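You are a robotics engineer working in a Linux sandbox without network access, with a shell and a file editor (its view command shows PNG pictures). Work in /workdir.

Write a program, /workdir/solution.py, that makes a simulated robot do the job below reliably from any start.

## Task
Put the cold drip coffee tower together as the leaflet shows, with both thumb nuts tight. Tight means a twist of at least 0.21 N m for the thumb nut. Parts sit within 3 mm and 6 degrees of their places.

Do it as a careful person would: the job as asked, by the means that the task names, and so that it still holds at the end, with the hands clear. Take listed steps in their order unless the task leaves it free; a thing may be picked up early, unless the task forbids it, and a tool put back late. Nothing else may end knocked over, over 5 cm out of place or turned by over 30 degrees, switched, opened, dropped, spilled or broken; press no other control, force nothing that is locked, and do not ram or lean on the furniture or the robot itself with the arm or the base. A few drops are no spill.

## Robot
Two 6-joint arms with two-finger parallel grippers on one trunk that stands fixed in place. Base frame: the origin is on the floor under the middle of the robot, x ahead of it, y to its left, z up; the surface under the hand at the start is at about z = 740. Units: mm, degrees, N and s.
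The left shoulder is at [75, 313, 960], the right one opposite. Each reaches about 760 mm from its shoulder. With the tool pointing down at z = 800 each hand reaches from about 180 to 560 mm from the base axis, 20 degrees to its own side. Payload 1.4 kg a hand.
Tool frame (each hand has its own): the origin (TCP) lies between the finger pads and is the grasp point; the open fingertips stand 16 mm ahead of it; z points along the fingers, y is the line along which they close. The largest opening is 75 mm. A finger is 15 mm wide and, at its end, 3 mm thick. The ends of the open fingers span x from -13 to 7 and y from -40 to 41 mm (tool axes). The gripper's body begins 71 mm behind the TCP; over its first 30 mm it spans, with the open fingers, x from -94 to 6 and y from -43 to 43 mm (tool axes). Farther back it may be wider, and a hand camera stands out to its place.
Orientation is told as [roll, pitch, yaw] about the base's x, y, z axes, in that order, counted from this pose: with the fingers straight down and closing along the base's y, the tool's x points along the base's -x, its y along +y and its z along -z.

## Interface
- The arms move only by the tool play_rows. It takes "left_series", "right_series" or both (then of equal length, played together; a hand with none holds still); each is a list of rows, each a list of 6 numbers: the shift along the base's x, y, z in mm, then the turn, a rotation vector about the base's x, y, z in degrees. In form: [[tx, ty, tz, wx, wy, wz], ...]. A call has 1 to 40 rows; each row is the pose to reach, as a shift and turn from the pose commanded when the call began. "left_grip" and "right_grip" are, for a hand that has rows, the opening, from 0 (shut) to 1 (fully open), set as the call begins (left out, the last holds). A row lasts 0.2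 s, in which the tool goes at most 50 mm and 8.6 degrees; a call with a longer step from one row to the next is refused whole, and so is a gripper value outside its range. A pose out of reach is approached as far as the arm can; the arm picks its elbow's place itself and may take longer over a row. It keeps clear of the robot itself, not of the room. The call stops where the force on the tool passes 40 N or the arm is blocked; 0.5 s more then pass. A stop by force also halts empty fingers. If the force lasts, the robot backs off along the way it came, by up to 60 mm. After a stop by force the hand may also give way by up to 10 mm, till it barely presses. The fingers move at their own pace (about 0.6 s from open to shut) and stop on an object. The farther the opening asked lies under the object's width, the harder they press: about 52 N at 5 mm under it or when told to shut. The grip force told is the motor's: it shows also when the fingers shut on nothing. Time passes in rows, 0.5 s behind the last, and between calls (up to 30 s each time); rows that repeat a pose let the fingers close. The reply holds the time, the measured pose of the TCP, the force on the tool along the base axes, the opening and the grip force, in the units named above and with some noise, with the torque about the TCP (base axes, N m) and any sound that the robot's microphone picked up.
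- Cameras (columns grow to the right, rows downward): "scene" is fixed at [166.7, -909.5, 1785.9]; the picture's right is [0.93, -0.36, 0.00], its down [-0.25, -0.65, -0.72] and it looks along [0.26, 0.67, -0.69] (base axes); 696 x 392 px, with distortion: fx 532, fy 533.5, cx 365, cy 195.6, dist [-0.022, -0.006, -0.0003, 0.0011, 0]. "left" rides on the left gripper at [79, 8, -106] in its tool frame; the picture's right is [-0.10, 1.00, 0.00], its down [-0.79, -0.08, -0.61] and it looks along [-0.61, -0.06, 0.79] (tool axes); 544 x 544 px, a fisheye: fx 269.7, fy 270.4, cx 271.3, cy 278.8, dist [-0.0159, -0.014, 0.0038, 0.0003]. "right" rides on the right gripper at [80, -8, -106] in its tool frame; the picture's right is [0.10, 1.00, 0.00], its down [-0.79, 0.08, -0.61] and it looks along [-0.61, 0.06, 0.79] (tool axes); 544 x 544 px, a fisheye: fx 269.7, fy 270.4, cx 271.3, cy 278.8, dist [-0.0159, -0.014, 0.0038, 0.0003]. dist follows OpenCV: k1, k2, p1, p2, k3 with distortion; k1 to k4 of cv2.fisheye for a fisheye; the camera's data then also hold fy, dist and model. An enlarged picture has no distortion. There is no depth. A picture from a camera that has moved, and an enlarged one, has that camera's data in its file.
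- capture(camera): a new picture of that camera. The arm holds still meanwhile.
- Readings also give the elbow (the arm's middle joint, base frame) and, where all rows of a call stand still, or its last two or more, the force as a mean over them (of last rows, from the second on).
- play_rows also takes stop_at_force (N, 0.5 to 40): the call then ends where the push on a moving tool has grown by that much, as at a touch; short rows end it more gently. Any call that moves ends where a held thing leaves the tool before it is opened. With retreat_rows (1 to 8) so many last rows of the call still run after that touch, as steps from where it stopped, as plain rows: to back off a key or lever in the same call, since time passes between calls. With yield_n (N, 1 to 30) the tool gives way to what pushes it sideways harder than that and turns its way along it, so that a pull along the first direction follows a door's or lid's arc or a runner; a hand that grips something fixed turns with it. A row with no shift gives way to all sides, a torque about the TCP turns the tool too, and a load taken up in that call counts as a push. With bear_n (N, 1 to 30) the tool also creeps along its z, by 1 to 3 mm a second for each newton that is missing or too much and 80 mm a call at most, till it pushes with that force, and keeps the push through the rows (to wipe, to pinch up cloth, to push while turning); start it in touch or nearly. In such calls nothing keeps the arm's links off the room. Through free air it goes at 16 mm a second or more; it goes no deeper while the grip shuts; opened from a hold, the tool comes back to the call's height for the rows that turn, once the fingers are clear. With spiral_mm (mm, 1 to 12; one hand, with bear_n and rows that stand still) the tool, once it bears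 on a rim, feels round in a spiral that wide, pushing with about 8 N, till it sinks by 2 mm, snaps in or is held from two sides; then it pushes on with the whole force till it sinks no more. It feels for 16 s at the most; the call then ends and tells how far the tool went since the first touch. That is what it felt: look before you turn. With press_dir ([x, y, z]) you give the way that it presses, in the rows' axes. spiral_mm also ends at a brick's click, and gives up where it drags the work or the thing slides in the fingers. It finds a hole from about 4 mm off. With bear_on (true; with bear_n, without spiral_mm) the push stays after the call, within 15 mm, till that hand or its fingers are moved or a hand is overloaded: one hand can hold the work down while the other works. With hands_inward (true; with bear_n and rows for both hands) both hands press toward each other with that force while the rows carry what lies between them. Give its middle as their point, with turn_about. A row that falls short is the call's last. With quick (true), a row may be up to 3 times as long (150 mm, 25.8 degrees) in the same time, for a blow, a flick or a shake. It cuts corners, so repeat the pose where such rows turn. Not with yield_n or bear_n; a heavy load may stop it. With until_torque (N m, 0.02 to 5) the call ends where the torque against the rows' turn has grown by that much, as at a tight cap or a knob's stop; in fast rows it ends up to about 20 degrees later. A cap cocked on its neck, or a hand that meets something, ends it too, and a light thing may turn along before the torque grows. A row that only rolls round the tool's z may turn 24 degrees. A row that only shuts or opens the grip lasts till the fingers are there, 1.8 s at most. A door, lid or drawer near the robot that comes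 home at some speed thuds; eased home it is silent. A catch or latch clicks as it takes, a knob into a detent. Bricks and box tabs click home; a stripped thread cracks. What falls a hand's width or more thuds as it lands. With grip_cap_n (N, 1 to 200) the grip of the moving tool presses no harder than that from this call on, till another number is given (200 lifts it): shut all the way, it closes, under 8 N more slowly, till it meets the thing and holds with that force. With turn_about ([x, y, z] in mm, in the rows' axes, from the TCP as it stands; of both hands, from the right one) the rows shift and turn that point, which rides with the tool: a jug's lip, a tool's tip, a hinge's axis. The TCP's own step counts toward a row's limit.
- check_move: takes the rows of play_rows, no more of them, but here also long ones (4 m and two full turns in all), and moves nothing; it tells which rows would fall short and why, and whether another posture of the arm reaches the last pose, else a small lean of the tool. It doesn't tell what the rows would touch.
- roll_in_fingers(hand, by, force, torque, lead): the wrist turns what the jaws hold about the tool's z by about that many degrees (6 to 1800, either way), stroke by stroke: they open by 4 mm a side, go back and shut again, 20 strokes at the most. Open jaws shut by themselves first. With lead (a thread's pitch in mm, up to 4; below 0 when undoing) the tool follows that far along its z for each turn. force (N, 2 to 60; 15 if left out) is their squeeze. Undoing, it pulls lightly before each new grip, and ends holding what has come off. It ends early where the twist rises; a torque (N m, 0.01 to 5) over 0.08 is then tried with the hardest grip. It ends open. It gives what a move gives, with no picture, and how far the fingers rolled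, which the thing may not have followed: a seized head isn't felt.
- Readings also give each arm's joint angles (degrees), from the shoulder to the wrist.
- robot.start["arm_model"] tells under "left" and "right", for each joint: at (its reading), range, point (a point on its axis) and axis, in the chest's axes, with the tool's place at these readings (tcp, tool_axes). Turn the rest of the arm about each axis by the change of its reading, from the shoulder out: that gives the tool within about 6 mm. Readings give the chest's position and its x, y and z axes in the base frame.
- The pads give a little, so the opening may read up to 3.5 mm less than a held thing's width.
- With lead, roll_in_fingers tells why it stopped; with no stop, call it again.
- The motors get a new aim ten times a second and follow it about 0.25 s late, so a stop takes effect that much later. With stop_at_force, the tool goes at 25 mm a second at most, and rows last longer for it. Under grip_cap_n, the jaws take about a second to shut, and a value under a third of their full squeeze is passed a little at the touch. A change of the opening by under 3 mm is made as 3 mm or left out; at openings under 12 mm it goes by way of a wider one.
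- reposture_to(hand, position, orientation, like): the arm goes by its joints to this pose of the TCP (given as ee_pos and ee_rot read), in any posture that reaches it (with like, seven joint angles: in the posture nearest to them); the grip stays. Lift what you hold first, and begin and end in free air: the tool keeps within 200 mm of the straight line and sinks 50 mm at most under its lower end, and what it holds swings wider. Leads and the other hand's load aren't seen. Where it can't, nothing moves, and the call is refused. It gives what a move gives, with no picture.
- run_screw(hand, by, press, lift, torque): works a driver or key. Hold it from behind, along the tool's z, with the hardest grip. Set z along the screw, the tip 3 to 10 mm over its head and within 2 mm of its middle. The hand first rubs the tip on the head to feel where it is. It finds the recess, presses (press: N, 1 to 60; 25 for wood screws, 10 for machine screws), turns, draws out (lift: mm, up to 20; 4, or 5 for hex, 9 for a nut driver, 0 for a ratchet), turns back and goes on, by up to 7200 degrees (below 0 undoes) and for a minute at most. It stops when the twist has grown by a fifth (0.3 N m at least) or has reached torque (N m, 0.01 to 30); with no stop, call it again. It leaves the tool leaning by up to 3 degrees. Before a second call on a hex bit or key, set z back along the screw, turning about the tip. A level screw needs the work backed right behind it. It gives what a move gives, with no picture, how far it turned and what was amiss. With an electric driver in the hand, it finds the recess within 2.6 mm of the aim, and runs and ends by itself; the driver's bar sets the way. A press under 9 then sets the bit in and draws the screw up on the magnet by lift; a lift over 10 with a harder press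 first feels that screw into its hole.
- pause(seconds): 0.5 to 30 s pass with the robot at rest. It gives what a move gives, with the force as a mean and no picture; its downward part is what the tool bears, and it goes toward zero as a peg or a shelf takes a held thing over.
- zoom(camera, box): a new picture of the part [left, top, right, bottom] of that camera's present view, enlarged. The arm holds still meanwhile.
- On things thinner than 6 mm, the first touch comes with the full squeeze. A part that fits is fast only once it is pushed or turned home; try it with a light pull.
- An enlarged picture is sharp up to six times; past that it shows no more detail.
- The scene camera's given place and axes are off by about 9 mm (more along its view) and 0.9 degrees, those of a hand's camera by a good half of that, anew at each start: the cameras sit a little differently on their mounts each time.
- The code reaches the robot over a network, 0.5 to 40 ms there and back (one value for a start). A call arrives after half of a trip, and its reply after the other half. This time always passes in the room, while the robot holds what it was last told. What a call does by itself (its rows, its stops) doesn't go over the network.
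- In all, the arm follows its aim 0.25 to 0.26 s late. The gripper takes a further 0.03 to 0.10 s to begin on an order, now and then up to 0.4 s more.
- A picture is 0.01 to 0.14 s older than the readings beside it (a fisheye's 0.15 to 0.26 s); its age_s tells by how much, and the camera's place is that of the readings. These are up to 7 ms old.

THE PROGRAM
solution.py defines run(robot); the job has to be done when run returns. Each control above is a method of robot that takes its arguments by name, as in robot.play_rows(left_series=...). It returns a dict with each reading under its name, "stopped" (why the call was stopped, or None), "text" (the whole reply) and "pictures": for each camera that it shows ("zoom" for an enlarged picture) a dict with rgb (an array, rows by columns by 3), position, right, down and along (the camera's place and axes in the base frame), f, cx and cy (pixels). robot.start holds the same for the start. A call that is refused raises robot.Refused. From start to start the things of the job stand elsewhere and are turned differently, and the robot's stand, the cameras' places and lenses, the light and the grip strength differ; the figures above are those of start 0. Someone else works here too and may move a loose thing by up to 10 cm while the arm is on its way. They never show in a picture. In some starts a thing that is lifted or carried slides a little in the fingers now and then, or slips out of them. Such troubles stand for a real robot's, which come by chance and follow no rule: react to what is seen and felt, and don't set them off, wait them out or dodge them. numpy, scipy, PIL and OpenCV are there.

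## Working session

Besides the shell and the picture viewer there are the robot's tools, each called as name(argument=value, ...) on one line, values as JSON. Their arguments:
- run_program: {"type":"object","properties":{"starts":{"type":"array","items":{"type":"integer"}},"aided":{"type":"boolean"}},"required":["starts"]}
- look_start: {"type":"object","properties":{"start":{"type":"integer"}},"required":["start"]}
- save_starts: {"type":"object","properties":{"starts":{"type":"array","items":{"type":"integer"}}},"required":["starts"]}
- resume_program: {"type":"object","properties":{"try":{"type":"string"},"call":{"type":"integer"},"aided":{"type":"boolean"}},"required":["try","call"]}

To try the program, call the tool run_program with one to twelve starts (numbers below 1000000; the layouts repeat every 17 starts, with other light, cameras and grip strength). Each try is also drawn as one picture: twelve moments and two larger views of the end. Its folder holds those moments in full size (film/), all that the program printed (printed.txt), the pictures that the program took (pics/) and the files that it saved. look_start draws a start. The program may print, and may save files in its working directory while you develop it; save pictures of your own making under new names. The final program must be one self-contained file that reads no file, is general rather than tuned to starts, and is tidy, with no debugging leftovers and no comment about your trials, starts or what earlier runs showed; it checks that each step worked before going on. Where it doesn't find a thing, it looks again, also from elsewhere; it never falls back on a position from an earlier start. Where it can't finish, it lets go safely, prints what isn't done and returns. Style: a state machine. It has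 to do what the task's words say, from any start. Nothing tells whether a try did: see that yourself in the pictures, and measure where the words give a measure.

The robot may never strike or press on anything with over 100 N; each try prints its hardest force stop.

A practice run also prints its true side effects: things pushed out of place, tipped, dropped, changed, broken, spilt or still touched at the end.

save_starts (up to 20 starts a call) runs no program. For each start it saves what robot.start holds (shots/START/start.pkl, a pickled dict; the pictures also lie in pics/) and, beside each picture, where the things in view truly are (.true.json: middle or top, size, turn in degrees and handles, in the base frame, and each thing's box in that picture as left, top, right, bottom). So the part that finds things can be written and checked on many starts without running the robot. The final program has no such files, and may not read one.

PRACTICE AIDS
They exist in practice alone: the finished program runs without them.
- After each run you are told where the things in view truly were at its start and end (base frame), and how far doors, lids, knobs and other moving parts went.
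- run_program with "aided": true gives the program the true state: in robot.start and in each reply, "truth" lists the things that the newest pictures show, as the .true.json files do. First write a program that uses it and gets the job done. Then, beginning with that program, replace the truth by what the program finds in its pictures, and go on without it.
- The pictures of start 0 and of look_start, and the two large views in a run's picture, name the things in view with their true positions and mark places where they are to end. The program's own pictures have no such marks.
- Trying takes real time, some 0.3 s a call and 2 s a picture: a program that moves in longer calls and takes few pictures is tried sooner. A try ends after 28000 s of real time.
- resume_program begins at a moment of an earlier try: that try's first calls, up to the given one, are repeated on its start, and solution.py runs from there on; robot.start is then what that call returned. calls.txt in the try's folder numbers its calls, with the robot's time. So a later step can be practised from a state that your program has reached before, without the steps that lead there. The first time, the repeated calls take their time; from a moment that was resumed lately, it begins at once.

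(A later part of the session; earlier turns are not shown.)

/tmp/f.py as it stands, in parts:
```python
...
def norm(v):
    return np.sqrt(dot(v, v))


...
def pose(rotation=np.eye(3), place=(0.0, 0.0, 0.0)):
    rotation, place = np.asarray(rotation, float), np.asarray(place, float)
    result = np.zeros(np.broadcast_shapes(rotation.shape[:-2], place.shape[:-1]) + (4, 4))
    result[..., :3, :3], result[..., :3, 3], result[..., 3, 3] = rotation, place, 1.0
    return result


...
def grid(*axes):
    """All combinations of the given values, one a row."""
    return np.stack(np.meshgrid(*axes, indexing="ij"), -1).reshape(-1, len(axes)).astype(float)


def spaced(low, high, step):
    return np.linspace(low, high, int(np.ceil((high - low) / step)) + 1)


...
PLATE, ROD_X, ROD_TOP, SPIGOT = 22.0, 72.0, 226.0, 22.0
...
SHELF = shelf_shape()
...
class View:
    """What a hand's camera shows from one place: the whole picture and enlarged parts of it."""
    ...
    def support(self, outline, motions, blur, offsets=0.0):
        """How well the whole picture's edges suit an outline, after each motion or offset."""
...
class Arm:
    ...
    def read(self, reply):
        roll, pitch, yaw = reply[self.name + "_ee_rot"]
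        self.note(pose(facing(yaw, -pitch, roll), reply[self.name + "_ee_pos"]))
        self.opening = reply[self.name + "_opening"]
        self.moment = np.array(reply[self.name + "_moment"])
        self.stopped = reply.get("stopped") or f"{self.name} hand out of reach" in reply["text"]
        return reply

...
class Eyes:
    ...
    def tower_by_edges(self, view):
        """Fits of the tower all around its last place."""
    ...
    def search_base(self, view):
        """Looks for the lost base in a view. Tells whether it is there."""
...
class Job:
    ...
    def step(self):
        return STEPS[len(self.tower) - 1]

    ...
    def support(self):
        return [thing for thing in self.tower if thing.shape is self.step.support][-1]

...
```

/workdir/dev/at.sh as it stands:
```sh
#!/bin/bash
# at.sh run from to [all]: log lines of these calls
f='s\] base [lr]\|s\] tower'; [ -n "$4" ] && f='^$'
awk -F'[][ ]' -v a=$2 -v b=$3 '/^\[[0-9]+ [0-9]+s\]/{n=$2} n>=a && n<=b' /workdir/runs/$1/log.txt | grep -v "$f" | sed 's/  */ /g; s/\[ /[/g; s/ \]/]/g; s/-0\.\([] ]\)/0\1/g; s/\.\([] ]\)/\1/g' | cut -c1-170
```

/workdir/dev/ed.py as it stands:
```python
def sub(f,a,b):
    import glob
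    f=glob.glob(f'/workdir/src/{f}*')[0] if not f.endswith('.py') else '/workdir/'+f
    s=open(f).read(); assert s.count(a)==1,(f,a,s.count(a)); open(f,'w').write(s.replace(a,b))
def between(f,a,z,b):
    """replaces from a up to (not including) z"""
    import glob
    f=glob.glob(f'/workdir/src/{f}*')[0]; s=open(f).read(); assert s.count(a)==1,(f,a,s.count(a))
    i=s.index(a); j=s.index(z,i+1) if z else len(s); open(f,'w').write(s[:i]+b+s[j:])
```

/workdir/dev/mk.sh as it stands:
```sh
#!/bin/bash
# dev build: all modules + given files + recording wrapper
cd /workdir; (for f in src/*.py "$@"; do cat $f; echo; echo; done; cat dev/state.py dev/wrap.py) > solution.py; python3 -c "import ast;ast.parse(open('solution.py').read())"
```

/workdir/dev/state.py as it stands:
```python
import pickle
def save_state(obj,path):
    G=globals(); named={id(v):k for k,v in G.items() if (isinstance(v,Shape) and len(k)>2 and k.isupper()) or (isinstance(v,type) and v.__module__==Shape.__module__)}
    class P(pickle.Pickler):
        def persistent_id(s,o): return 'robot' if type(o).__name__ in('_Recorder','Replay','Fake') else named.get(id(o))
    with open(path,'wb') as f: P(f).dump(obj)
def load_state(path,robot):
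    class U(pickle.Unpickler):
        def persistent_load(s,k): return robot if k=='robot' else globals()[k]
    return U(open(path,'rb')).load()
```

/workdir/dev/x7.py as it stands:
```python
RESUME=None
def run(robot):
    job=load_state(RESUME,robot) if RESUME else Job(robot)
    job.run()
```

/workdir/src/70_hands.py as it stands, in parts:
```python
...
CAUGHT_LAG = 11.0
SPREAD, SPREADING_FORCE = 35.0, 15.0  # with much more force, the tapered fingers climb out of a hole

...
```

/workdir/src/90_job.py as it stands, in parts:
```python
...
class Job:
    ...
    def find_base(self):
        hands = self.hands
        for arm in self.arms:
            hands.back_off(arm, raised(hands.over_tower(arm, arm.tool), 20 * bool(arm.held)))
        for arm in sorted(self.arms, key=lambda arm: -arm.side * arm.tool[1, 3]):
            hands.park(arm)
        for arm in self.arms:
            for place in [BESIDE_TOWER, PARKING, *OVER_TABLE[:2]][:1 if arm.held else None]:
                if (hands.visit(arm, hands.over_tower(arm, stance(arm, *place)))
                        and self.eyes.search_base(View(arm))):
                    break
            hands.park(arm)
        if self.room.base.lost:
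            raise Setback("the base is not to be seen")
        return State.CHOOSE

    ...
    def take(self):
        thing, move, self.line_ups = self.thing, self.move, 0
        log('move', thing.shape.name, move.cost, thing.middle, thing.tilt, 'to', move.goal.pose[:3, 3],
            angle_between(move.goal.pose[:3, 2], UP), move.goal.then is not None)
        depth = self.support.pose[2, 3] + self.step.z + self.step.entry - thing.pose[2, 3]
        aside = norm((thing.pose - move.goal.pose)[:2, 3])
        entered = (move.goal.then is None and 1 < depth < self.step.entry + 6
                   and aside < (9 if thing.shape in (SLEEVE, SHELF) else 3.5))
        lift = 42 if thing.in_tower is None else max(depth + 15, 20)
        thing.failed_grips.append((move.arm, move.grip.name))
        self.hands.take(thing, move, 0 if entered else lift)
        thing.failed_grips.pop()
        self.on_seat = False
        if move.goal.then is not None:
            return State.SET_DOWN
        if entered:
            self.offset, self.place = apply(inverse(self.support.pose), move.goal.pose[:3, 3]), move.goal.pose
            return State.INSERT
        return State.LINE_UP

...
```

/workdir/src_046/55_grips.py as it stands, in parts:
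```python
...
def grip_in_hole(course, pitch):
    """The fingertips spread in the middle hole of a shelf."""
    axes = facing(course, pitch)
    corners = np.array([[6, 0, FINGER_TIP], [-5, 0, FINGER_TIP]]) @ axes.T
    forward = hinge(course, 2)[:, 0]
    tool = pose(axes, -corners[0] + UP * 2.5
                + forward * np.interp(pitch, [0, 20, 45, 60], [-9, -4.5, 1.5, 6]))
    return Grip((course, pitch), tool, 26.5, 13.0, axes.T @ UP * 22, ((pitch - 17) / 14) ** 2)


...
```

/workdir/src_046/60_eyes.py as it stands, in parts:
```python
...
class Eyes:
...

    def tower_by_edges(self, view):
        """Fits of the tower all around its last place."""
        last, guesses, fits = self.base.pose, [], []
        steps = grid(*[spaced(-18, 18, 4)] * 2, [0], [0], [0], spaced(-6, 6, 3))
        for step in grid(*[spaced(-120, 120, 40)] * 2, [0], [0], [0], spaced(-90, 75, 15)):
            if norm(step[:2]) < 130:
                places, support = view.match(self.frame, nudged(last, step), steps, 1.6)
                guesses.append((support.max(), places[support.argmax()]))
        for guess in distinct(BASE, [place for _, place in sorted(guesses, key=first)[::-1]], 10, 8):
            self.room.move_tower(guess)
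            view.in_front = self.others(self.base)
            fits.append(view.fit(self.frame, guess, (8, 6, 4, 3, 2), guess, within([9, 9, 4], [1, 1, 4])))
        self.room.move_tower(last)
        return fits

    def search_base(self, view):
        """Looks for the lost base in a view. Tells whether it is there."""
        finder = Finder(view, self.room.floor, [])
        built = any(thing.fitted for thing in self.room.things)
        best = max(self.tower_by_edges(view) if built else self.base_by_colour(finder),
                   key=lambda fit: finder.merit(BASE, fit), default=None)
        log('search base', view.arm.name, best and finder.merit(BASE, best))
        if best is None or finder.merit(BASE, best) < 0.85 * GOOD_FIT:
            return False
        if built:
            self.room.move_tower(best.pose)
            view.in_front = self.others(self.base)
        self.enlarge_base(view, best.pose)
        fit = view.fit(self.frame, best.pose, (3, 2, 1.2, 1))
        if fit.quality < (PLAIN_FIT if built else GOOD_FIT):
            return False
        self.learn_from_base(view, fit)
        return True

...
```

```bash
cd /workdir && python3 - <<'E'
exec(open('/workdir/dev/ed.py').read())
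sub('55',"np.interp(pitch, [0, 20, 45, 60], [-9, -4.5, 1.5, 6])","np.interp(pitch, [0, 20, 36, 46], [-9, -4.8, -2.5, 0])")
sub('70',"SPREAD, SPREADING_FORCE = 35.0, 15.0","SPREAD, SPREADING_FORCE = 35.0, 12.0")
sub('60','''    def tower_by_edges(self, view):
        """Fits of the tower all around its last place."""''','''    def tower_by_edges(self, view, reach):
        """Fits of the tower all around its last place."""''')
sub('60','''        for step in grid(*[spaced(-120, 120, 40)] * 2, [0], [0], [0], spaced(-90, 75, 15)):
            if norm(step[:2]) < 130:''','''        for step in grid(*[spaced(-320, 320, 40)] * 2, [0], [0], [0], spaced(-90, 75, 15)):
            if norm(step[:2]) < reach:''')
sub('60',"def search_base(self, view):","def search_base(self, view, reach=130):")
sub('60',"self.tower_by_edges(view) if built","self.tower_by_edges(view, reach) if built")
sub('90',"and self.eyes.search_base(View(arm))):","and self.eyes.search_base(View(arm), 130 if self.setbacks < 3 else 330)):")
sub('90','''        depth = self.support.pose[2, 3] + self.step.z + self.step.entry - thing.pose[2, 3]
        aside = norm((thing.pose - move.goal.pose)[:2, 3])
        entered = (move.goal.then is None and 1 < depth < self.step.entry + 6
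''','''        depth = self.support.pose[2, 3] + self.step.z + self.step.entry - thing.pose[2, 3]
        aside = norm((thing.pose - move.goal.pose)[:2, 3])
        slant = 2 + abs(thing.pose[2, 0]) * ROD_X if thing.shape is SHELF else 1
        entered = (move.goal.then is None and slant < depth < self.step.entry + 6
''')
E
grep -n "def spaced" -A4 src/10*.py; bash dev/mk.sh dev/x7.py; cat dev/sum.sh
```

```text
114:def spaced(low, high, step):
115-    return np.linspace(low, high, int(np.ceil((high - low) / step)) + 1)
116-
117-
118-def circle(count):
#!/bin/bash
# sum.sh NNN: setbacks of all tries of a run
for d in /workdir/runs/$1_*; do echo "== $(basename $d) $(grep -c 'SLIDE_BASE' $d/log.txt) pulls"; grep "SETBACK\|stopped\|touching\|REFUSED\|-- DRAG\|True$" $d/log.txt | grep -v "stroke\|torque grew" | sed "s/SETBACK Setback(//; s/  */ /g; s/\[ /[/g; s/ \]/]/g" | cut -c1-130; done
```

run_program(starts=[99,87,102,127,88,89])

```text
start 99: the program ran to its end; ended at 1832 s after 1758 calls; force stops 0; side effects: none; picture: runs/050_start99/film.png
truly, at the start (base frame, mm): dripper base middle [478.0, -218.0, 853.0], turned -178.0 degrees; pillar sleeve middle [477.0, 123.0, 791.0], turned -103.0 degrees; pillar sleeve middle [470.0, -520.0, 791.0], turned -90.0 degrees; dripper shelf middle [669.0, -33.0, 754.0], turned -88.0 degrees; pillar sleeve middle [462.0, 55.0, 791.0], turned -103.0 degrees; pillar sleeve middle [470.0, -450.0, 791.0], turned -90.0 degrees; dripper shelf middle [539.0, 94.0, 754.0], turned 87.0 degrees; small carafe middle [560.0, -385.0, 781.0], turned -90.0 degrees; filter cup middle [684.0, -519.0, 776.0], turned 67.0 degrees; coffee sieve middle [466.0, -351.0, 772.0], turned -109.0 degrees; dripper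 tank middle [686.0, -263.0, 768.0], turned -5.0 degrees; knobbed lid middle [560.0, -576.0, 760.0], turned 140.0 degrees; thumb nut middle [421.0, 16.0, 756.0], turned -165.0 degrees; thumb nut middle [525.0, -451.0, 756.0], turned -14.0 degrees; dripper cup board middle [570.0, -450.0, 753.0], turned -90.0 degrees
truly, at the end (base frame, mm): dripper base middle [317.0, 8.0, 853.0], turned 90.0 degrees; pillar sleeve middle [317.0, 80.0, 805.0], turned -158.0 degrees; pillar sleeve middle [317.0, 80.0, 903.0], turned -14.0 degrees; dripper shelf middle [317.0, 8.0, 952.0], turned -90.0 degrees; pillar sleeve middle [317.0, -64.0, 805.0], turned -130.0 degrees; pillar sleeve middle [317.0, -64.0, 903.0], turned -28.0 degrees; dripper shelf middle [317.0, 8.0, 854.0], turned 90.0 degrees; small carafe middle [317.0, 9.0, 795.0], turned -81.0 degrees; filter cup middle [317.0, 9.0, 866.0], turned 82.0 degrees; coffee sieve middle [316.0, 9.0, 888.0], turned -55.0 degrees; dripper tank middle [318.0, 9.0, 977.0], turned -8.0 degrees; knobbed lid middle [319.0, 10.0, 1025.0], turned -126.0 degrees; thumb nut middle [317.0, 80.0, 966.0], turned 37.0 degrees; thumb nut middle [317.0, -64.0, 966.0], turned -165.0 degrees; dripper cup board middle [570.0, -450.0, 753.0], turned -90.0 degrees

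start 87: the program ran to its end; ended at 1952 s after 1744 calls; force stops 0; side effects: none; picture: runs/050_start87/film.png
truly, at the start (base frame, mm): dripper base middle [476.0, -4.0, 853.0], turned 2.0 degrees; pillar sleeve middle [447.0, 330.0, 791.0], turned -86.0 degrees; pillar sleeve middle [468.0, -272.0, 791.0], turned -91.0 degrees; dripper shelf middle [664.0, 305.0, 754.0], turned -66.0 degrees; pillar sleeve middle [453.0, 260.0, 791.0], turned -86.0 degrees; pillar sleeve middle [470.0, -202.0, 791.0], turned -91.0 degrees; dripper shelf middle [537.0, 166.0, 754.0], turned 88.0 degrees; small carafe middle [531.0, -115.0, 781.0], turned -10.0 degrees; filter cup middle [746.0, -234.0, 766.0], turned -76.0 degrees; coffee sieve middle [429.0, -327.0, 769.0], turned -176.0 degrees; dripper tank middle [697.0, -131.0, 789.0], turned 62.0 degrees; knobbed lid middle [572.0, -225.0, 763.0], turned -99.0 degrees; thumb nut middle [516.0, 401.0, 748.0], turned 78.0 degrees; thumb nut middle [445.0, -151.0, 756.0], turned 7.0 degrees; dripper frame board middle [552.0, 267.0, 753.0], turned -86.0 degrees; tea towel middle [152.0, -800.0, 880.0], its own corners [[-63.0, -642.0, 880.0], [-66.0, -942.0, 881.0], [357.0, -951.0, 880.0], [360.0, -651.0, 880.0]], 100% lying open
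truly, at the end (base frame, mm): dripper base middle [357.0, 2.0, 853.0], turned -121.0 degrees; pillar sleeve middle [321.0, -60.0, 903.0], turned -165.0 degrees; pillar sleeve middle [394.0, 64.0, 805.0], turned -51.0 degrees; dripper shelf middle [358.0, 1.0, 952.0], turned -121.0 degrees; pillar sleeve middle [394.0, 63.0, 903.0], turned -136.0 degrees; pillar sleeve middle [321.0, -60.0, 805.0], turned -57.0 degrees; dripper shelf middle [358.0, 2.0, 854.0], turned 59.0 degrees; small carafe middle [358.0, 1.0, 795.0], turned -56.0 degrees; filter cup middle [358.0, 3.0, 866.0], turned -62.0 degrees; coffee sieve middle [358.0, 4.0, 888.0], turned -140.0 degrees; dripper tank middle [358.0, 3.0, 977.0], turned 92.0 degrees; knobbed lid middle [358.0, 4.0, 1025.0], turned -64.0 degrees; thumb nut middle [394.0, 64.0, 966.0], turned 124.0 degrees; thumb nut middle [321.0, -60.0, 966.0], turned 132.0 degrees; dripper frame board middle [552.0, 267.0, 753.0], turned -86.0 degrees; dripper cup board middle [570.0, -205.0, 753.0], turned -91.0 degrees

start 102: the program ran to its end; ended at 1693 s after 1646 calls; force stops 0; side effects: none; picture: runs/050_start102/film.png
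truly, at the start (base frame, mm): dripper base middle [457.0, -9.0, 853.0], turned 156.0 degrees; pillar sleeve middle [468.0, 311.0, 791.0], turned -89.0 degrees; pillar sleeve middle [451.0, -326.0, 791.0], turned -88.0 degrees; dripper shelf middle [708.0, 332.0, 753.0], turned 107.0 degrees; pillar sleeve middle [469.0, 241.0, 791.0], turned -89.0 degrees; pillar sleeve middle [449.0, -256.0, 791.0], turned -88.0 degrees; dripper shelf middle [569.0, 243.0, 754.0], turned -90.0 degrees; small carafe middle [560.0, -350.0, 781.0], turned -39.0 degrees; filter cup middle [541.0, -180.0, 776.0], turned -85.0 degrees; coffee sieve middle [589.0, -251.0, 772.0], turned -88.0 degrees; dripper tank middle [665.0, -161.0, 789.0], turned -121.0 degrees; knobbed lid middle [506.0, -262.0, 763.0], turned 4.0 degrees; thumb nut middle [447.0, 177.0, 756.0], turned 152.0 degrees; thumb nut middle [650.0, -234.0, 756.0], turned -11.0 degrees; dripper cup board middle [549.0, -253.0, 753.0], turned -88.0 degrees
truly, at the end (base frame, mm): dripper base middle [324.0, 11.0, 853.0], turned 93.0 degrees; pillar sleeve middle [321.0, 82.0, 903.0], turned -131.0 degrees; pillar sleeve middle [328.0, -62.0, 903.0], turned -42.0 degrees; dripper shelf middle [324.0, 10.0, 952.0], turned 93.0 degrees; pillar sleeve middle [321.0, 82.0, 805.0], turned 158.0 degrees; pillar sleeve middle [328.0, -61.0, 805.0], turned 17.0 degrees; dripper shelf middle [325.0, 11.0, 854.0], turned -87.0 degrees; small carafe middle [324.0, 11.0, 795.0], turned -19.0 degrees; filter cup middle [326.0, 11.0, 866.0], turned -95.0 degrees; coffee sieve middle [326.0, 11.0, 888.0], turned -48.0 degrees; dripper tank middle [325.0, 11.0, 977.0], turned -86.0 degrees; knobbed lid middle [325.0, 12.0, 1025.0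], turned 50.0 degrees; thumb nut middle [320.0, 82.0, 966.0], turned -84.0 degrees; thumb nut middle [328.0, -61.0, 966.0], turned 115.0 degrees; dripper cup board middle [549.0, -253.0, 753.0], turned -88.0 degrees; dripper frame board middle [569.0, 244.0, 753.0], turned -89.0 degrees

start 127: the program ran to its end; ended at 1862 s after 1763 calls; force stops 0; side effects: none; picture: runs/050_start127/film.png
truly, at the start (base frame, mm): dripper base middle [486.0, -161.0, 853.0], turned -89.0 degrees; pillar sleeve middle [403.0, 178.0, 791.0], turned -94.0 degrees; pillar sleeve middle [424.0, -481.0, 791.0], turned -87.0 degrees; dripper shelf middle [623.0, 57.0, 754.0], turned -101.0 degrees; pillar sleeve middle [399.0, 108.0, 791.0], turned -94.0 degrees; pillar sleeve middle [420.0, -412.0, 791.0], turned -87.0 degrees; dripper shelf middle [521.0, 149.0, 754.0], turned 82.0 degrees; small carafe middle [507.0, -342.0, 781.0], turned -87.0 degrees; filter cup middle [341.0, -326.0, 766.0], turned -151.0 degrees; coffee sieve middle [504.0, -436.0, 772.0], turned 23.0 degrees; dripper tank middle [695.0, -363.0, 773.0], turned 102.0 degrees; knobbed lid middle [516.0, -525.0, 762.0], turned 39.0 degrees; thumb nut middle [422.0, 8.0, 756.0], turned -87.0 degrees; thumb nut middle [576.0, -325.0, 756.0], turned 86.0 degrees; dripper frame board middle [498.0, 101.0, 753.0], turned -94.0 degrees; dripper cup board middle [520.0, -407.0, 753.0], turned -87.0 degrees
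truly, at the end (base frame, mm): dripper base middle [286.0, 8.0, 853.0], turned -84.0 degrees; pillar sleeve middle [279.0, 79.0, 805.0], turned -128.0 degrees; pillar sleeve middle [294.0, -64.0, 805.0], turned -26.0 degrees; dripper shelf middle [287.0, 8.0, 952.0], turned -84.0 degrees; pillar sleeve middle [279.0, 79.0, 903.0], turned -107.0 degrees; pillar sleeve middle [294.0, -64.0, 903.0], turned -21.0 degrees; dripper shelf middle [287.0, 8.0, 854.0], turned 96.0 degrees; small carafe middle [287.0, 8.0, 795.0], turned 11.0 degrees; filter cup middle [287.0, 9.0, 866.0], turned 7.0 degrees; coffee sieve middle [288.0, 9.0, 888.0], turned 118.0 degrees; dripper tank middle [288.0, 8.0, 977.0], turned -174.0 degrees; knobbed lid middle [289.0, 9.0, 1025.0], turned 139.0 degrees; thumb nut middle [294.0, -64.0, 966.0], turned 1.0 degrees; thumb nut middle [279.0, 79.0, 966.0], turned -116.0 degrees; dripper cup board middle [520.0, -407.0, 753.0], turned -87.0 degrees; dripper frame board middle [498.0, 101.0, 753.0], turned -94.0 degrees

start 88: the program ran to its end; ended at 1694 s after 1604 calls; force stops 0; side effects: none; picture: runs/050_start88/film.png
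truly, at the start (base frame, mm): dripper base middle [489.0, -52.0, 853.0], turned -95.0 degrees; pillar sleeve middle [388.0, 255.0, 791.0], turned -90.0 degrees; pillar sleeve middle [430.0, -384.0, 791.0], turned -92.0 degrees; dripper shelf middle [609.0, 274.0, 754.0], turned 86.0 degrees; pillar sleeve middle [388.0, 185.0, 791.0], turned -90.0 degrees; pillar sleeve middle [432.0, -314.0, 791.0], turned -92.0 degrees; dripper shelf middle [488.0, 186.0, 754.0], turned -91.0 degrees; small carafe middle [524.0, -252.0, 781.0], turned -92.0 degrees; filter cup middle [634.0, -409.0, 776.0], turned -48.0 degrees; coffee sieve middle [572.0, -318.0, 772.0], turned -92.0 degrees; dripper tank middle [656.0, -264.0, 789.0], turned 23.0 degrees; knobbed lid middle [527.0, -397.0, 763.0], turned -158.0 degrees; thumb nut middle [605.0, 63.0, 753.0], turned 4.0 degrees; thumb nut middle [500.0, -316.0, 756.0], turned 23.0 degrees; dripper frame board middle [488.0, 186.0, 753.0], turned -90.0 degrees; dripper cup board middle [532.0, -317.0, 753.0], turned -92.0 degrees
truly, at the end (base frame, mm): dripper base middle [297.0, -12.0, 853.0], turned -84.0 degrees; pillar sleeve middle [291.0, 60.0, 903.0], turned -122.0 degrees; pillar sleeve middle [305.0, -83.0, 805.0], turned -25.0 degrees; dripper shelf middle [298.0, -11.0, 952.0], turned 96.0 degrees; pillar sleeve middle [291.0, 60.0, 805.0], turned 163.0 degrees; pillar sleeve middle [305.0, -83.0, 903.0], turned -49.0 degrees; dripper shelf middle [298.0, -12.0, 854.0], turned -84.0 degrees; small carafe middle [298.0, -11.0, 795.0], turned -93.0 degrees; filter cup middle [298.0, -13.0, 866.0], turned -28.0 degrees; coffee sieve middle [297.0, -12.0, 888.0], turned -83.0 degrees; dripper tank middle [298.0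, -10.0, 977.0], turned 77.0 degrees; knobbed lid middle [298.0, -10.0, 1025.0], turned -90.0 degrees; thumb nut middle [290.0, 60.0, 966.0], turned 57.0 degrees; thumb nut middle [305.0, -83.0, 966.0], turned -154.0 degrees; dripper frame board middle [484.0, 195.0, 753.0], turned -93.0 degrees; dripper cup board middle [532.0, -317.0, 753.0], turned -92.0 degrees

start 89: the program ran to its end; ended at 1677 s after 1696 calls; force stops 0; side effects: none; picture: runs/050_start89/film.png
truly, at the start (base frame, mm): dripper base middle [499.0, 115.0, 853.0], turned -15.0 degrees; pillar sleeve middle [408.0, 392.0, 791.0], turned -79.0 degrees; pillar sleeve middle [428.0, -243.0, 791.0], turned -90.0 degrees; dripper shelf middle [613.0, 362.0, 754.0], turned -77.0 degrees; pillar sleeve middle [422.0, 324.0, 791.0], turned -79.0 degrees; pillar sleeve middle [428.0, -173.0, 791.0], turned -90.0 degrees; dripper shelf middle [520.0, 343.0, 754.0], turned -80.0 degrees; small carafe middle [508.0, -80.0, 781.0], turned -72.0 degrees; filter cup middle [649.0, -219.0, 776.0], turned -162.0 degrees; coffee sieve middle [568.0, -173.0, 772.0], turned -90.0 degrees; dripper tank middle [648.0, -97.0, 789.0], turned -31.0 degrees; knobbed lid middle [498.0, -274.0, 763.0], turned 75.0 degrees; thumb nut middle [388.0, 259.0, 751.0], turned 151.0 degrees; thumb nut middle [372.0, -27.0, 748.0], turned -120.0 degrees; dripper frame board middle [520.0, 343.0, 753.0], turned -79.0 degrees; dripper cup board middle [528.0, -173.0, 753.0], turned -90.0 degrees
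truly, at the end (base frame, mm): dripper base middle [311.0, 24.0, 853.0], turned -94.0 degrees; pillar sleeve middle [316.0, 96.0, 903.0], turned -129.0 degrees; pillar sleeve middle [307.0, -48.0, 903.0], turned -61.0 degrees; dripper shelf middle [312.0, 24.0, 952.0], turned -94.0 degrees; pillar sleeve middle [316.0, 96.0, 805.0], turned 160.0 degrees; pillar sleeve middle [307.0, -48.0, 805.0], turned 14.0 degrees; dripper shelf middle [312.0, 24.0, 854.0], turned -94.0 degrees; small carafe middle [312.0, 24.0, 795.0], turned -98.0 degrees; filter cup middle [312.0, 25.0, 866.0], turned -169.0 degrees; coffee sieve middle [312.0, 26.0, 888.0], turned -30.0 degrees; dripper tank middle [312.0, 25.0, 977.0], turned 5.0 degrees; knobbed lid middle [313.0, 25.0, 1025.0], turned 123.0 degrees; thumb nut middle [316.0, 96.0, 966.0], turned -90.0 degrees; thumb nut middle [307.0, -48.0, 966.0], turned 33.0 degrees; dripper frame board middle [520.0, 343.0, 753.0], turned -79.0 degrees; dripper cup board middle [528.0, -173.0, 753.0], turned -90.0 degrees
```

```bash
cd /workdir && cp -r src src_050 && bash dev/sum.sh 050; grep -h "tight" runs/050_*/log.txt | cut -c1-140; grep -c rocked runs/050_*/log.txt; python3 dev/so.py 050
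```

```text
== 050_start102 2 pulls
[802 673s] -- DRAG
[812 687s] touching [-7.3 -2.7 -8.8 -0.2 2.1 -0.] [-1.8 -0.2 -1.5 -0.3 0.7 -0.]
== 050_start127 4 pulls
[413 349s] 'the right hand is held back') 
[439 370s] 'the right hand is held back') 
[635 517s] move filter cup 28.88 [340.3 -329.2 768.1] 70.26 to [486. -108. 756.9] 70.0 True
[963 769s] -- DRAG
[972 783s] touching [-5.5 3.6 -11.8 1. 1.8 0.3] [-2.3 1. -3.2 0.2 0.4 0.]
[1073 882s] stopped play_rows stopped in row 9 (right hand): the held thing left the tool; the commanded pose is now the measured 
[1073 882s] 'the thumb nut has slipped out of the fingers') 
[1333 1293s] move thumb nut 23.09 [575.1 -323.9 758.3] 2.05 to [451. -99. 740.] 0.0 True
[1592 1726s] move tank 27.78 [700.5 -374. 775.2] 64.63 to [274. -238.5 768.] 90.0 True
== 050_start87 2 pulls
[116 32s] move shelf 16.1 [536.1 173.3 754.] 0.22 to [343. 522. 740.] 0.0 True
[554 483s] move lid 15.84 [577.9 -217.2 763.4] 0.14 to [388. -429. 740.] 0.0 True
[577 538s] move filter cup 35.54 [759.4 -220.5 768.9] 67.04 to [283. -292. 756.9] 70.0 True
[586 571s] 'the right hand was stopped') 
[587 572s] move filter cup 34.21 [754.6 -224.5 765.3] 70.32 to [304. -287. 756.9] 70.0 True
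[1270 1363s] 'the tower is not where it was') 
== 050_start88 4 pulls
[1170 1109s] move thumb nut 51.43 [612. 63.3 753.7] 90.13 to [409. 399. 753.8] 90.0 True
[1192 1158s] move thumb nut 27.18 [400. 399. 753.8] 90.0 to [400. 401.3 742.4] 15.0 True
== 050_start89 3 pulls
[118 32s] move thumb nut 15.81 [366.8 -32.9 749.2] 1.03 to [400. -399. 740.] 0.0 True
[127 75s] touching [8.2 7.8 0.9 1.2 -2.2 0.1] [2.3 2.4 0.3 0.5 -0.8 0.5]
== 050_start99 3 pulls
[117 33s] move thumb nut 16.48 [415.8 6.6 757.1] 1.84 to [409. 234. 740.] 0.0 True
[644 567s] move filter cup 21.88 [664. -533.4 782.2] 0.22 to [448. -180. 740.] 0.0 True
[966 812s] -- DRAG
[974 823s] touching [-0.6 0.2 11.3 0.9 -0.6 -0.3] [2.3 2.3 10.4 0.6 -0.9 -0.2]
[978 828s] touching [-7.2 -1.6 -10.3 -0.5 2.2 -0.1] [-1.8 -0.7 -2.3 -0.1 0.6 -0.]
[1173 1164s] tightened [ 2 -3  8  5 -1  1  1  5  2  4  4  0] [ 5  8 12 10 14 15 18 11  9  6 -2 -5 -1  4  8 12 15 17 14 19 17 19 21 24 23 23 
[1444 1585s] tightened [ 1  4  2  4 -2  0  3  4  2  4  3  2] [ 5  7 13 13 12  8 13  7 12 14 12 14 17 17 25 23 29 25 31 33 31] [ 2.3 -0.6  0.
[1320 1288s] tightened [-3  4  3  7  2  5  3  1  1  2 -1  1] [13 17 18 22 24 25 30 29 29 36] [-0.4  0.3  0.3 -0.1  0.1 -2.5]
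[1579 1721s] tightened [ 5  4  2  4  2  3 -1 -1  4 -1  2  3] [-4  6  7 14 17 13 22  9 13 16 18 24 21 22 27 26 32 30 33] [ 1.1 -0.5 -0.4 -0.3
[1258 1360s] tightened [1 2 1 3 2 0 3 5 4 2 4 3] [ 6 10 11 11 10 15 14 13 11 14 16 21 18 18 20 24 21 24 24 25 25 20 17 14 13 17 16 13 12 12 
[1354 1442s] tightened [2 2 3 4 1 4 5 4 1 5 3 6] [11 19 31 35 39] [ 0.3 -0.4  0.   0.2 -0.  -2.6]
[1584 1844s] tightened [ 6  2  6  5  5  4  2  2  1  8  5 -5] [ 7  9 12 12 11 12 17 10 16 16 19 25 19 25 25 31 34 35] [-0.4 -1.1  0.6 -0.6  0
[1157 1104s] tightened [ 3  1  1 -2  3 -2  8  3  2 -1  0 -2] [ 7 11 18 10 15 21 14 21 19 23 26 25 26 27 30 33 35] [-0.2  1.7  0.1  0.4  0.2 
[1461 1600s] tightened [-1  4  2  2  2  2  3  0 -2  2  0  2] [ 1 -1 -3 -7  4 10  7  5  8 12 13 14 17 16 16 21 30 24 26 25 25 30 32 31 36] [-
[1267 1187s] tightened [ 6  4  5  4  5 -4  3  2 -2  3  0  3] [ 9 10  5 10 14 11 16 21 18 26 24 26 29 30 33 33] [ 2.3  0.9  0.3 -0.1 -1.  -2.
[1504 1570s] tightened [-2  2  6  1  4  2  3  2  4  3  2  5] [ 9 15 18 15 21 23 21 25 25 34 33 33] [ 0.1  1.3  0.7  0.3 -0.1 -2.6]
[1353 1330s] tightened [ 3 -1  3  2 -6  0  9  2 -2  2  2  4] [ 5 13 13 14 14 12 17 19 22 21 23 19 26 26 24 25 29 30 32 33] [-0.3 -0.7  0.   
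[1615 1734s] tightened [ 6  1  0  2  6  2  1 -1  4  3  2  3] [ 3  3  7  7 11  8 10  7  7 15 12 16 18 19 20 20 25 22 26 30 24 27 27 35 31 34]
runs/050_start102/log.txt:0
runs/050_start127/log.txt:0
runs/050_start87/log.txt:0
runs/050_start88/log.txt:0
runs/050_start89/log.txt:0
runs/050_start99/log.txt:0
50/102 l 22.0 op0 13.0 [25.2 25.2 25.3 25.6 25.8] end 54s 25.9 depth [7.5 7.3]
50/102 l 30.0 op0 13.3 [24.8 24.8 25.2 25.2 25.9] end 38s 25.9 depth [5.3 4.9 4.9 4.8]
50/127 l 22.0 op0 12.5 [27.  27.  27.  27.  27.4] end 56s 27.4 depth [7.6 6.9 6.8]
50/127 l 30.0 op0 12.5 [27.4 27.4 27.4 27.7 27.7] end 36s 27.7 depth [4.9 4.8]
050/87 l 22.0 op0 13.4 [26.2 26.5 26.7 26.9 26.9] end 15s 26.9 depth [6.9]
050/87 l 22.0 op0 12.6 [27.3 27.3 27.3 27.5 27.5] end 70s 27.9 depth [5.8 5.8 6. ]
050/87 l 36.0 op0 12.6 [24.1 30.  30.  30.  30. ] end 43s 30.0 depth [2.4 1.5 1.2]
050/88 l 22.0 op0 13.2 [24.6 24.6 24.8 24.9 25.2] end 37s 25.2 depth [6.8 6.4]
050/88 l 30.0 op0 13.2 [23.4 23.4 23.6 23.8 24.8] end 41s 24.8 depth [4.4 4.2]
050/89 l 22.0 op0 13.4 [29.2 29.2 29.2 29.2 29.2] end 45s 29.2 depth [6.6 6.2 6.2 6.1]
050/89 l 30.0 op0 12.5 [26.3 26.4 26.6 26.9 28. ] end 52s 28.2 depth [4.9 4.6]
050/99 l 22.0 op0 13.3 [26.8 26.8 26.9 27.  27.2] end 40s 27.2 depth [7.4 7.1 6.9 7.1 6.8]
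050/99 r 36.0 op0 13.3 [27.8 27.8 27.9 31.  31. ] end 66s 31.1 depth [ 3.7 -0.2 -0.2 -0.2]
```

View /workdir/runs/050_start87/film.png

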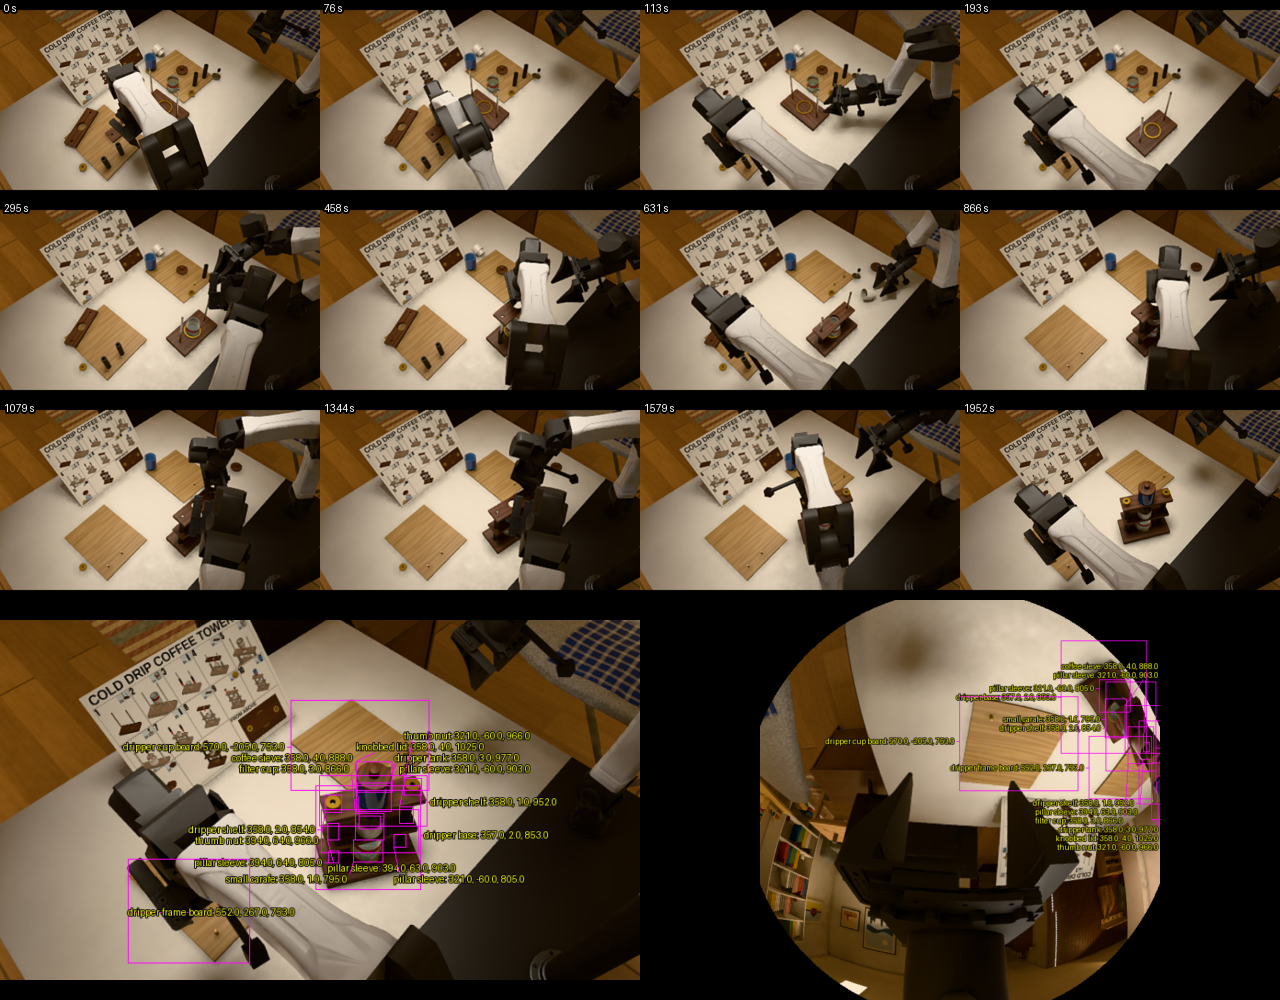

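```bash
cd /workdir && sed -n 140,330p src/55_grips.py; cat src/80_nuts.py
```

```text
    def holds(self, thing, goal, gone=()):
        """For each arm and grip that can have the thing at the goal, its cost and the hand's pose."""
        @lru_cache(maxsize=None)
        def space(arm, opening):
            return Space(self.room, arm, opening, [thing, *gone], alone=True)

        found = {}
        for arm in goal.arms or self.room.arms:
            across = max(0, -arm.side * goal.pose[1, 3]) / 100
            for grip in goal.grips or GRIPS[thing.shape]:
                cost, tool = self.way_to(arm, thing, grip, goal, space)
                if tool is not None:
                    cost += grip.cost / 2 + across + 2 * thing.failed_grips.count((arm, grip.name))
                    found[arm, grip.name] = cost, tool, grip
        return found

    @staticmethod
    def best_move(takes, ends):
        """The cheapest move with one of these holds to one of the ends: goals with their holds."""
        moves = [Move(cost + holds[key][0] + goal.cost + norm((take - holds[key][1])[:3, 3]) / 400,
                      key[0], grip, take, holds[key][1], goal)
                 for key, (cost, take, grip) in takes.items() for goal, holds in ends if key in holds]
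        return min(moves, key=first, default=None)

    def free_spots(self, thing, keep_free=()):
        """Points on the bare table, around the tower and clear of the points in keep_free."""
        points = grid(MAP_X, MAP_Y, [TABLE])
        free = self.room.free_table([thing], keep_free) - thing.shape.radius
        for x, y in ((340, 270), (340, -270), (450, 0), (400, 400), (400, -400)):
            away = norm(points - [x, y, TABLE]) + 1.5 * (75 - free).clip(0)
            i = np.where((free > 22) & (points[:, 0] > 290), away, np.inf).argmin()
            if free[i] > 22:
                yield points[i]

    def rests(self, thing, keep_free=()):
        """Goals at which the thing may wait on the table."""
        shape = thing.shape
        return [Goal(lying(shape, spot, course, tilt), cost=cost + self.SETTING_DOWN,
                     then=lying(shape, spot, course, then))
                for spot in self.free_spots(thing, keep_free) for tilt, cost, then in RESTS[shape]
                for course in range(0, 360 if tilt else 1 if shape.round else 180, 30)]

    def straight(self, thing, goals):
        """The cheapest move that brings the thing to one of the goals in one grip, or None."""
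        return self.best_move(self.holds(thing, Goal(thing.pose)),
                              [(goal, self.holds(thing, goal)) for goal in goals])

    def straight_or_drag(self, thing, goals):
        """As straight(), but a shelf that is hard to grip is first pulled nearer."""
        move = self.straight(thing, goals)
        if thing.shape is SHELF and (not move or move.grip.cost > 3 or len(thing.failed_grips) > 2):
            return self.drag(thing) or move
        return move

    def by_rests(self, thing, goals):
        """The first move of the cheapest way on which the thing is set down and gripped anew."""
        ends = [(goal, self.holds(thing, goal)) for goal in goals]
        takes, rests = self.holds(thing, Goal(thing.pose)), []
        for goal in self.rests(thing) if takes else []:
            holds = self.holds(thing, goal)
            same = np.allclose(goal.pose, goal.then)
            rests.append((goal, holds, holds if same else self.holds(thing, Goal(goal.then))))
        onward = []
        for _ in range(3):
            moves = [self.best_move(leaving, ends + onward) for _, _, leaving in rests]
            onward = [(goal._replace(cost=goal.cost + move.cost), holds)
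                      for (goal, holds, _), move in zip(rests, moves) if move]
        return self.best_move(takes, onward)

    def aside(self, things, keep_free):
        """The first of the things that can be moved clear of these points, and its move."""
        for thing in things:
            move = self.straight(thing, self.rests(thing, [keep_free]))
            if move:
                return thing, move
        return None

    def make_room(self, thing):
        """Something that is in the hand's way to the thing, and the move that takes it aside."""
        near = [other for other in self.room.lying_about()
                if other is not thing and norm(other.middle - thing.middle) < 260]
        for gone in [*combinations(near, 1), *combinations(near, 2)]:
            for _, tool, grip in sorted(self.holds(thing, Goal(thing.pose), gone).values(), key=first)[:1]:
                found = self.aside(gone, apply(tool, hand_corners(grip.opening, None)))
                if found:
                    return found
        return None

    def drag(self, thing):
        """The cheapest move that pulls a shelf toward an arm, as far as the way is free, or None."""
        room, moves = self.room, []
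        arm = min(room.arms, key=lambda arm: norm(arm.stand - thing.middle))
        outward = unit((thing.middle - arm.stand) * [1, 1, 0])
        passed = thing.middle - outward * np.arange(20, 100, 5)[:, None]
        others = np.vstack([apply(other.pose, other.shape.skin) for other in room.standing([thing])])
        free = ((norm((passed[:, None] - others)[..., :2]).min(1) > 40)
                & (room.floor(passed, 10) < thing.middle[2] - 1))
        if not free[0]:
            return None
        goal = Goal(shift(passed[np.cumprod(free).sum() - 1] - thing.middle) @ thing.pose)
        space = Space(room, arm, HOOK_OPENING, [thing], alone=True)
        for pitch, roll in grid(range(34, 67, 3), [-88, 88, -75, 75]):
            grip = hook(heading(outward @ thing.pose[:3, :3]), pitch, roll)
            take, put = thing.pose @ grip.pose, goal.pose @ grip.pose
            joints = arm.solve(np.array([looking(take, grip), take @ shift(grip.retreat), take, put]))
            if joint_room(joints).min() > 1 and space.gaps(joints).min() > 4:
                cost = strain(joints).max() + grip.cost + self.SETTING_DOWN
                moves.append(Move(cost, arm, grip, take, put, goal))
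        return min(moves, key=first, default=None)

    def carry_on(self, arm, goals):
        """The cheapest move that brings what the hand holds, as it holds it, to one of the goals."""
        thing = arm.held
        grip = thing.grip._replace(pose=inverse(thing.in_hand))
        goals = [goal._replace(arms=[arm], grips=[grip]) for goal in goals
                 if arm in (goal.arms or [arm])]
        return self.best_move({(arm, grip.name): (0, arm.tool, grip)},
                              [(goal, self.holds(thing, goal)) for goal in goals])

    def put_away(self, arm):
        """A move that sets down what the hand holds: at a rest, or else just as it hangs there."""
        thing, shape = arm.held, arm.held.shape
        moves, space = [], Space(self.room, arm, thing.grip.opening, [thing], alone=True)
        for spot in self.free_spots(thing):
            for pitch in range(0, 61, 10):
                axes = facing(heading(spot - arm.stand), pitch) @ thing.in_hand[:3, :3]
                goal = Goal(on_table(shape, spot, axes), then=shift(spot))
                tool = goal.pose @ inverse(thing.in_hand)
                joints = arm.solve(np.array([tool, raised(tool, goal.lift)]))
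                if joint_room(joints).min() > 1 and space.gaps(joints).min() > 2:
                    cost = strain(joints).max() + apply(goal.pose, shape.middle)[2] - TABLE
                    moves.append(Move(cost, arm, thing.grip._replace(pose=inverse(thing.in_hand)),
                                      arm.tool, tool, goal))
        return self.carry_on(arm, self.rests(thing)) or min(moves, key=first, default=None)
# ----------------------------------------------------------------------------------------------
# Screwing on the thumb nuts. The hand leans so far that its wrist stands over the rod.
# ----------------------------------------------------------------------------------------------

NUT_OPENING = 44.0
TIGHT = 0.31  # N m to turn a nut up to, beyond what the arm reads while it turns empty


def about_rod(seat, angles):
    """The turns about the upright line through the seat."""
    return shift(seat) @ spin(angles) @ shift(-seat)


def some_of(stroke):
    return list(stroke[::len(stroke) // 4 + 1]) + list(stroke[-1:])


class NutTurner:
    def __init__(self, room, hands):
        self.room, self.hands = room, hands
        self.alarm = 0.1

    @staticmethod
    def stroke_from(arm, tool, seat):
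        """The poses of the longest clockwise stroke that the joints allow, this one among them."""
        tools = about_rod(seat, np.arange(180, -180, -3)) @ tool
        joints = arm.solve(np.stack([tools, raised(tools, 25)]))
        good = (joint_room(joints) > [[4], [2]]).all(0) & (np.abs(joints[0, :, 5]) < 80)
        middle = np.where(good, np.abs(joints[0, :, 5]), np.inf).argmin()
        tools, good = (np.roll(a, len(good) // 2 - middle, 0) for a in (tools, good))
        runs = np.cumsum(~good)
        return tools[good & (runs == runs[len(good) // 2])]

    def start(self, arm, place):
        """Sets the held nut on the rod and turns it in. Tells whether it withstands a light pull."""
        hands, carry = self.hands, arm.lag
        self.alarm, hands.eyes.pushed = 0.1, 1.0
        tools = self.stroke_from(arm, hands.tool_for(arm, raised(place, -2)), place[:3, 3])
        if len(tools) < 12:
            raise Setback("the thumb nut has turned too far in the fingers")
        for height in (11, 8, 4, -2):
            arm.slide(hands.tool_for(arm, raised(place, height)), 0.2,
                      lag=np.r_[arm.lag[:2], carry[2], arm.lag[3:]])
            log('  nut down', height, hands.height_over(arm, place), arm.lag - carry, arm.force)
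        tools = tools[norm(difference(tools, arm.tool)).argmin():]
        for part in np.array_split(tools, min(4, len(tools))):
            arm.follow(arm.solve(part), 0.4, lag=carry)
            log('first', len(tools) * 3, hands.height_over(arm, place), arm.lag - carry, arm.force, arm.moment * 100)
            if abs(arm.lag[5] - carry[5]) > 4:
                break
        before = arm.tool
        arm.slide(before, 0.2, lag=carry + pushing(-12))
        risen = difference(arm.tool, before)[2]
        log('pulled', risen, arm.force)
        if risen < 4:
            arm.slide(before, 0.2, lag=pushing(0))
            hands.forget_held(arm)
            arm.grip(NUT_OPENING)
        return risen < 4

    def stroke(self, arm, seat):
        """The poses of a stroke with the fingers around the nut."""
        strokes = [self.stroke_from(arm, drawn_back(pose(facing(0, pitch), seat + UP * 11.5), 10), seat)
                   for pitch in (15, 25, 35, 45)]
        return max(strokes, key=lambda stroke: min(len(stroke), 40))

    @staticmethod
    def turn_open(arm, tools, at, **options):
        now = norm(difference(tools, arm.tool)).argmin()
        arm.follow(arm.solve(tools[np.linspace(now, at, abs(now - at) + 1).astype(int)]), **options)

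    def grip_anew(self, arm, tools, at, force):
        """Turns the open hand to a pose of the stroke and shuts it there."""
        self.turn_open(arm, tools, at, lag=pushing(0))
        arm.settle(tools[at], 1.2, 2)
        arm.grip(0, grip_cap_n=force)
        log('  gripped', arm.opening, difference(arm.tool, tools[at]), arm.moment * 100)
        if abs(arm.opening - 27) > 4:
            raise Setback("the fingers have missed the thumb nut")

    @staticmethod
    def let_go(arm):
        arm.slide(arm.tool, 0.3, lag=pushing(0))
        arm.grip(NUT_OPENING)

    def run_down(self, arm, seat):
        """Gives the nut one stroke. Tells whether it ran free to the end."""
        tools = self.stroke(arm, seat)
        self.grip_anew(arm, tools, 0, 14)
        free = arm.follow(arm.solve(tools), 0.6, until_torque=self.alarm)
        log('stroke', free, 3 * norm(difference(tools, arm.tool)).argmin(), arm.lag, arm.moment * 100)
        self.let_go(arm)
        return free

    def tighten(self, arm, seat):
        """Turns the nut on in small steps. Tells whether it has become tight."""
        tools, idle, twists = self.stroke(arm, seat), [], []
        start = max(len(tools) // 2 - 6, 0)
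        self.turn_open(arm, tools, start, lag=pushing(0))
        for _ in range(12):
            idle.append(self.turn_a_little(arm))
        self.grip_anew(arm, tools, start, 200)
        while len(twists) < 45 and not (len(twists) > 2 and np.mean(twists[-3:]) > TIGHT):
            twists.append(self.turn_a_little(arm) - np.median(idle[3:]))
        log('tightened', (np.array(idle) * 100).round().astype(int), (np.array(twists) * 100).round().astype(int), arm.lag)
        self.let_go(arm)
        self.hands.eyes.pushed = 3.0
        return np.mean(twists[-3:]) > TIGHT - 0.05

    @staticmethod
    def turn_a_little(arm):
        """Gives the twist that the arm reads then, its own friction included."""
        arm.play(np.array([nudged(arm.aim, [0, 0, 0, 0, 0, -1.2], [0, 0, 10])] * 2))
        return arm.moment[2]
```

```bash
cd /workdir && bash dev/at.sh 050_start87 1205 1360 | cut -c1-330 | grep -v "^\[[0-9]* [0-9]*s\] \(base\|search base\|over\)" | head -60
```

```text
[1213 1319s] gripped 26.7 [0.4 -0.3 0.1 0.1 0 0.3] [2 2 0]
[1258 1360s] tightened [1 2 1 3 2 0 3 5 4 2 4 3] [6 10 11 11 10 15 14 13 11 14 16 21 18 18 20 24 21 24 24 25 25 20 17 14 13 17 16 13 12 12 7 16 19 16 14 16 11 14 17 11 13
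[1260 1363s] -- CHECK
[1270 1363s] SETBACK Setback('the tower is not where it was') 
[1270 1363s] -- RECOVER
[1271 1365s] -- CHOOSE
[1271 1365s] -- FIND_BASE
[1276 1372s] got clear right 9.36 28.02
[1295 1392s] -- CHOOSE
[1295 1392s] -- CHECK
[1309 1398s] check thumb nut 0.72 [-0.8 0.1 -0.2] 0.17
[1309 1398s] -- RUN_NUT_DOWN
[1320 1416s] gripped 25.6 [0.5 0.4 0.8 0 0.1 0.1] [4 -2 -4]
[1321 1417s] stopped play_rows stopped in row 3 (right hand): the torque grew by the amount asked; the commanded pose is now the measured one
[1321 1417s] stroke False 0 [0 0 0 0 0 0] [-5 11 -10]
[1323 1420s] -- CHECK
[1333 1420s] check thumb nut 0.71 [0 0.6 -0.2] 0.25
[1333 1420s] -- TIGHTEN_NUT
[1349 1438s] gripped 26.0 [0.1 -0.2 0.9 0.2 0.1 0.1] [12 15 3]
[1354 1442s] tightened [2 2 3 4 1 4 5 4 1 5 3 6] [11 19 31 35 39] [0.3 -0.4 0 0.2 0 -2.6]
[1356 1445s] -- CHECK
```

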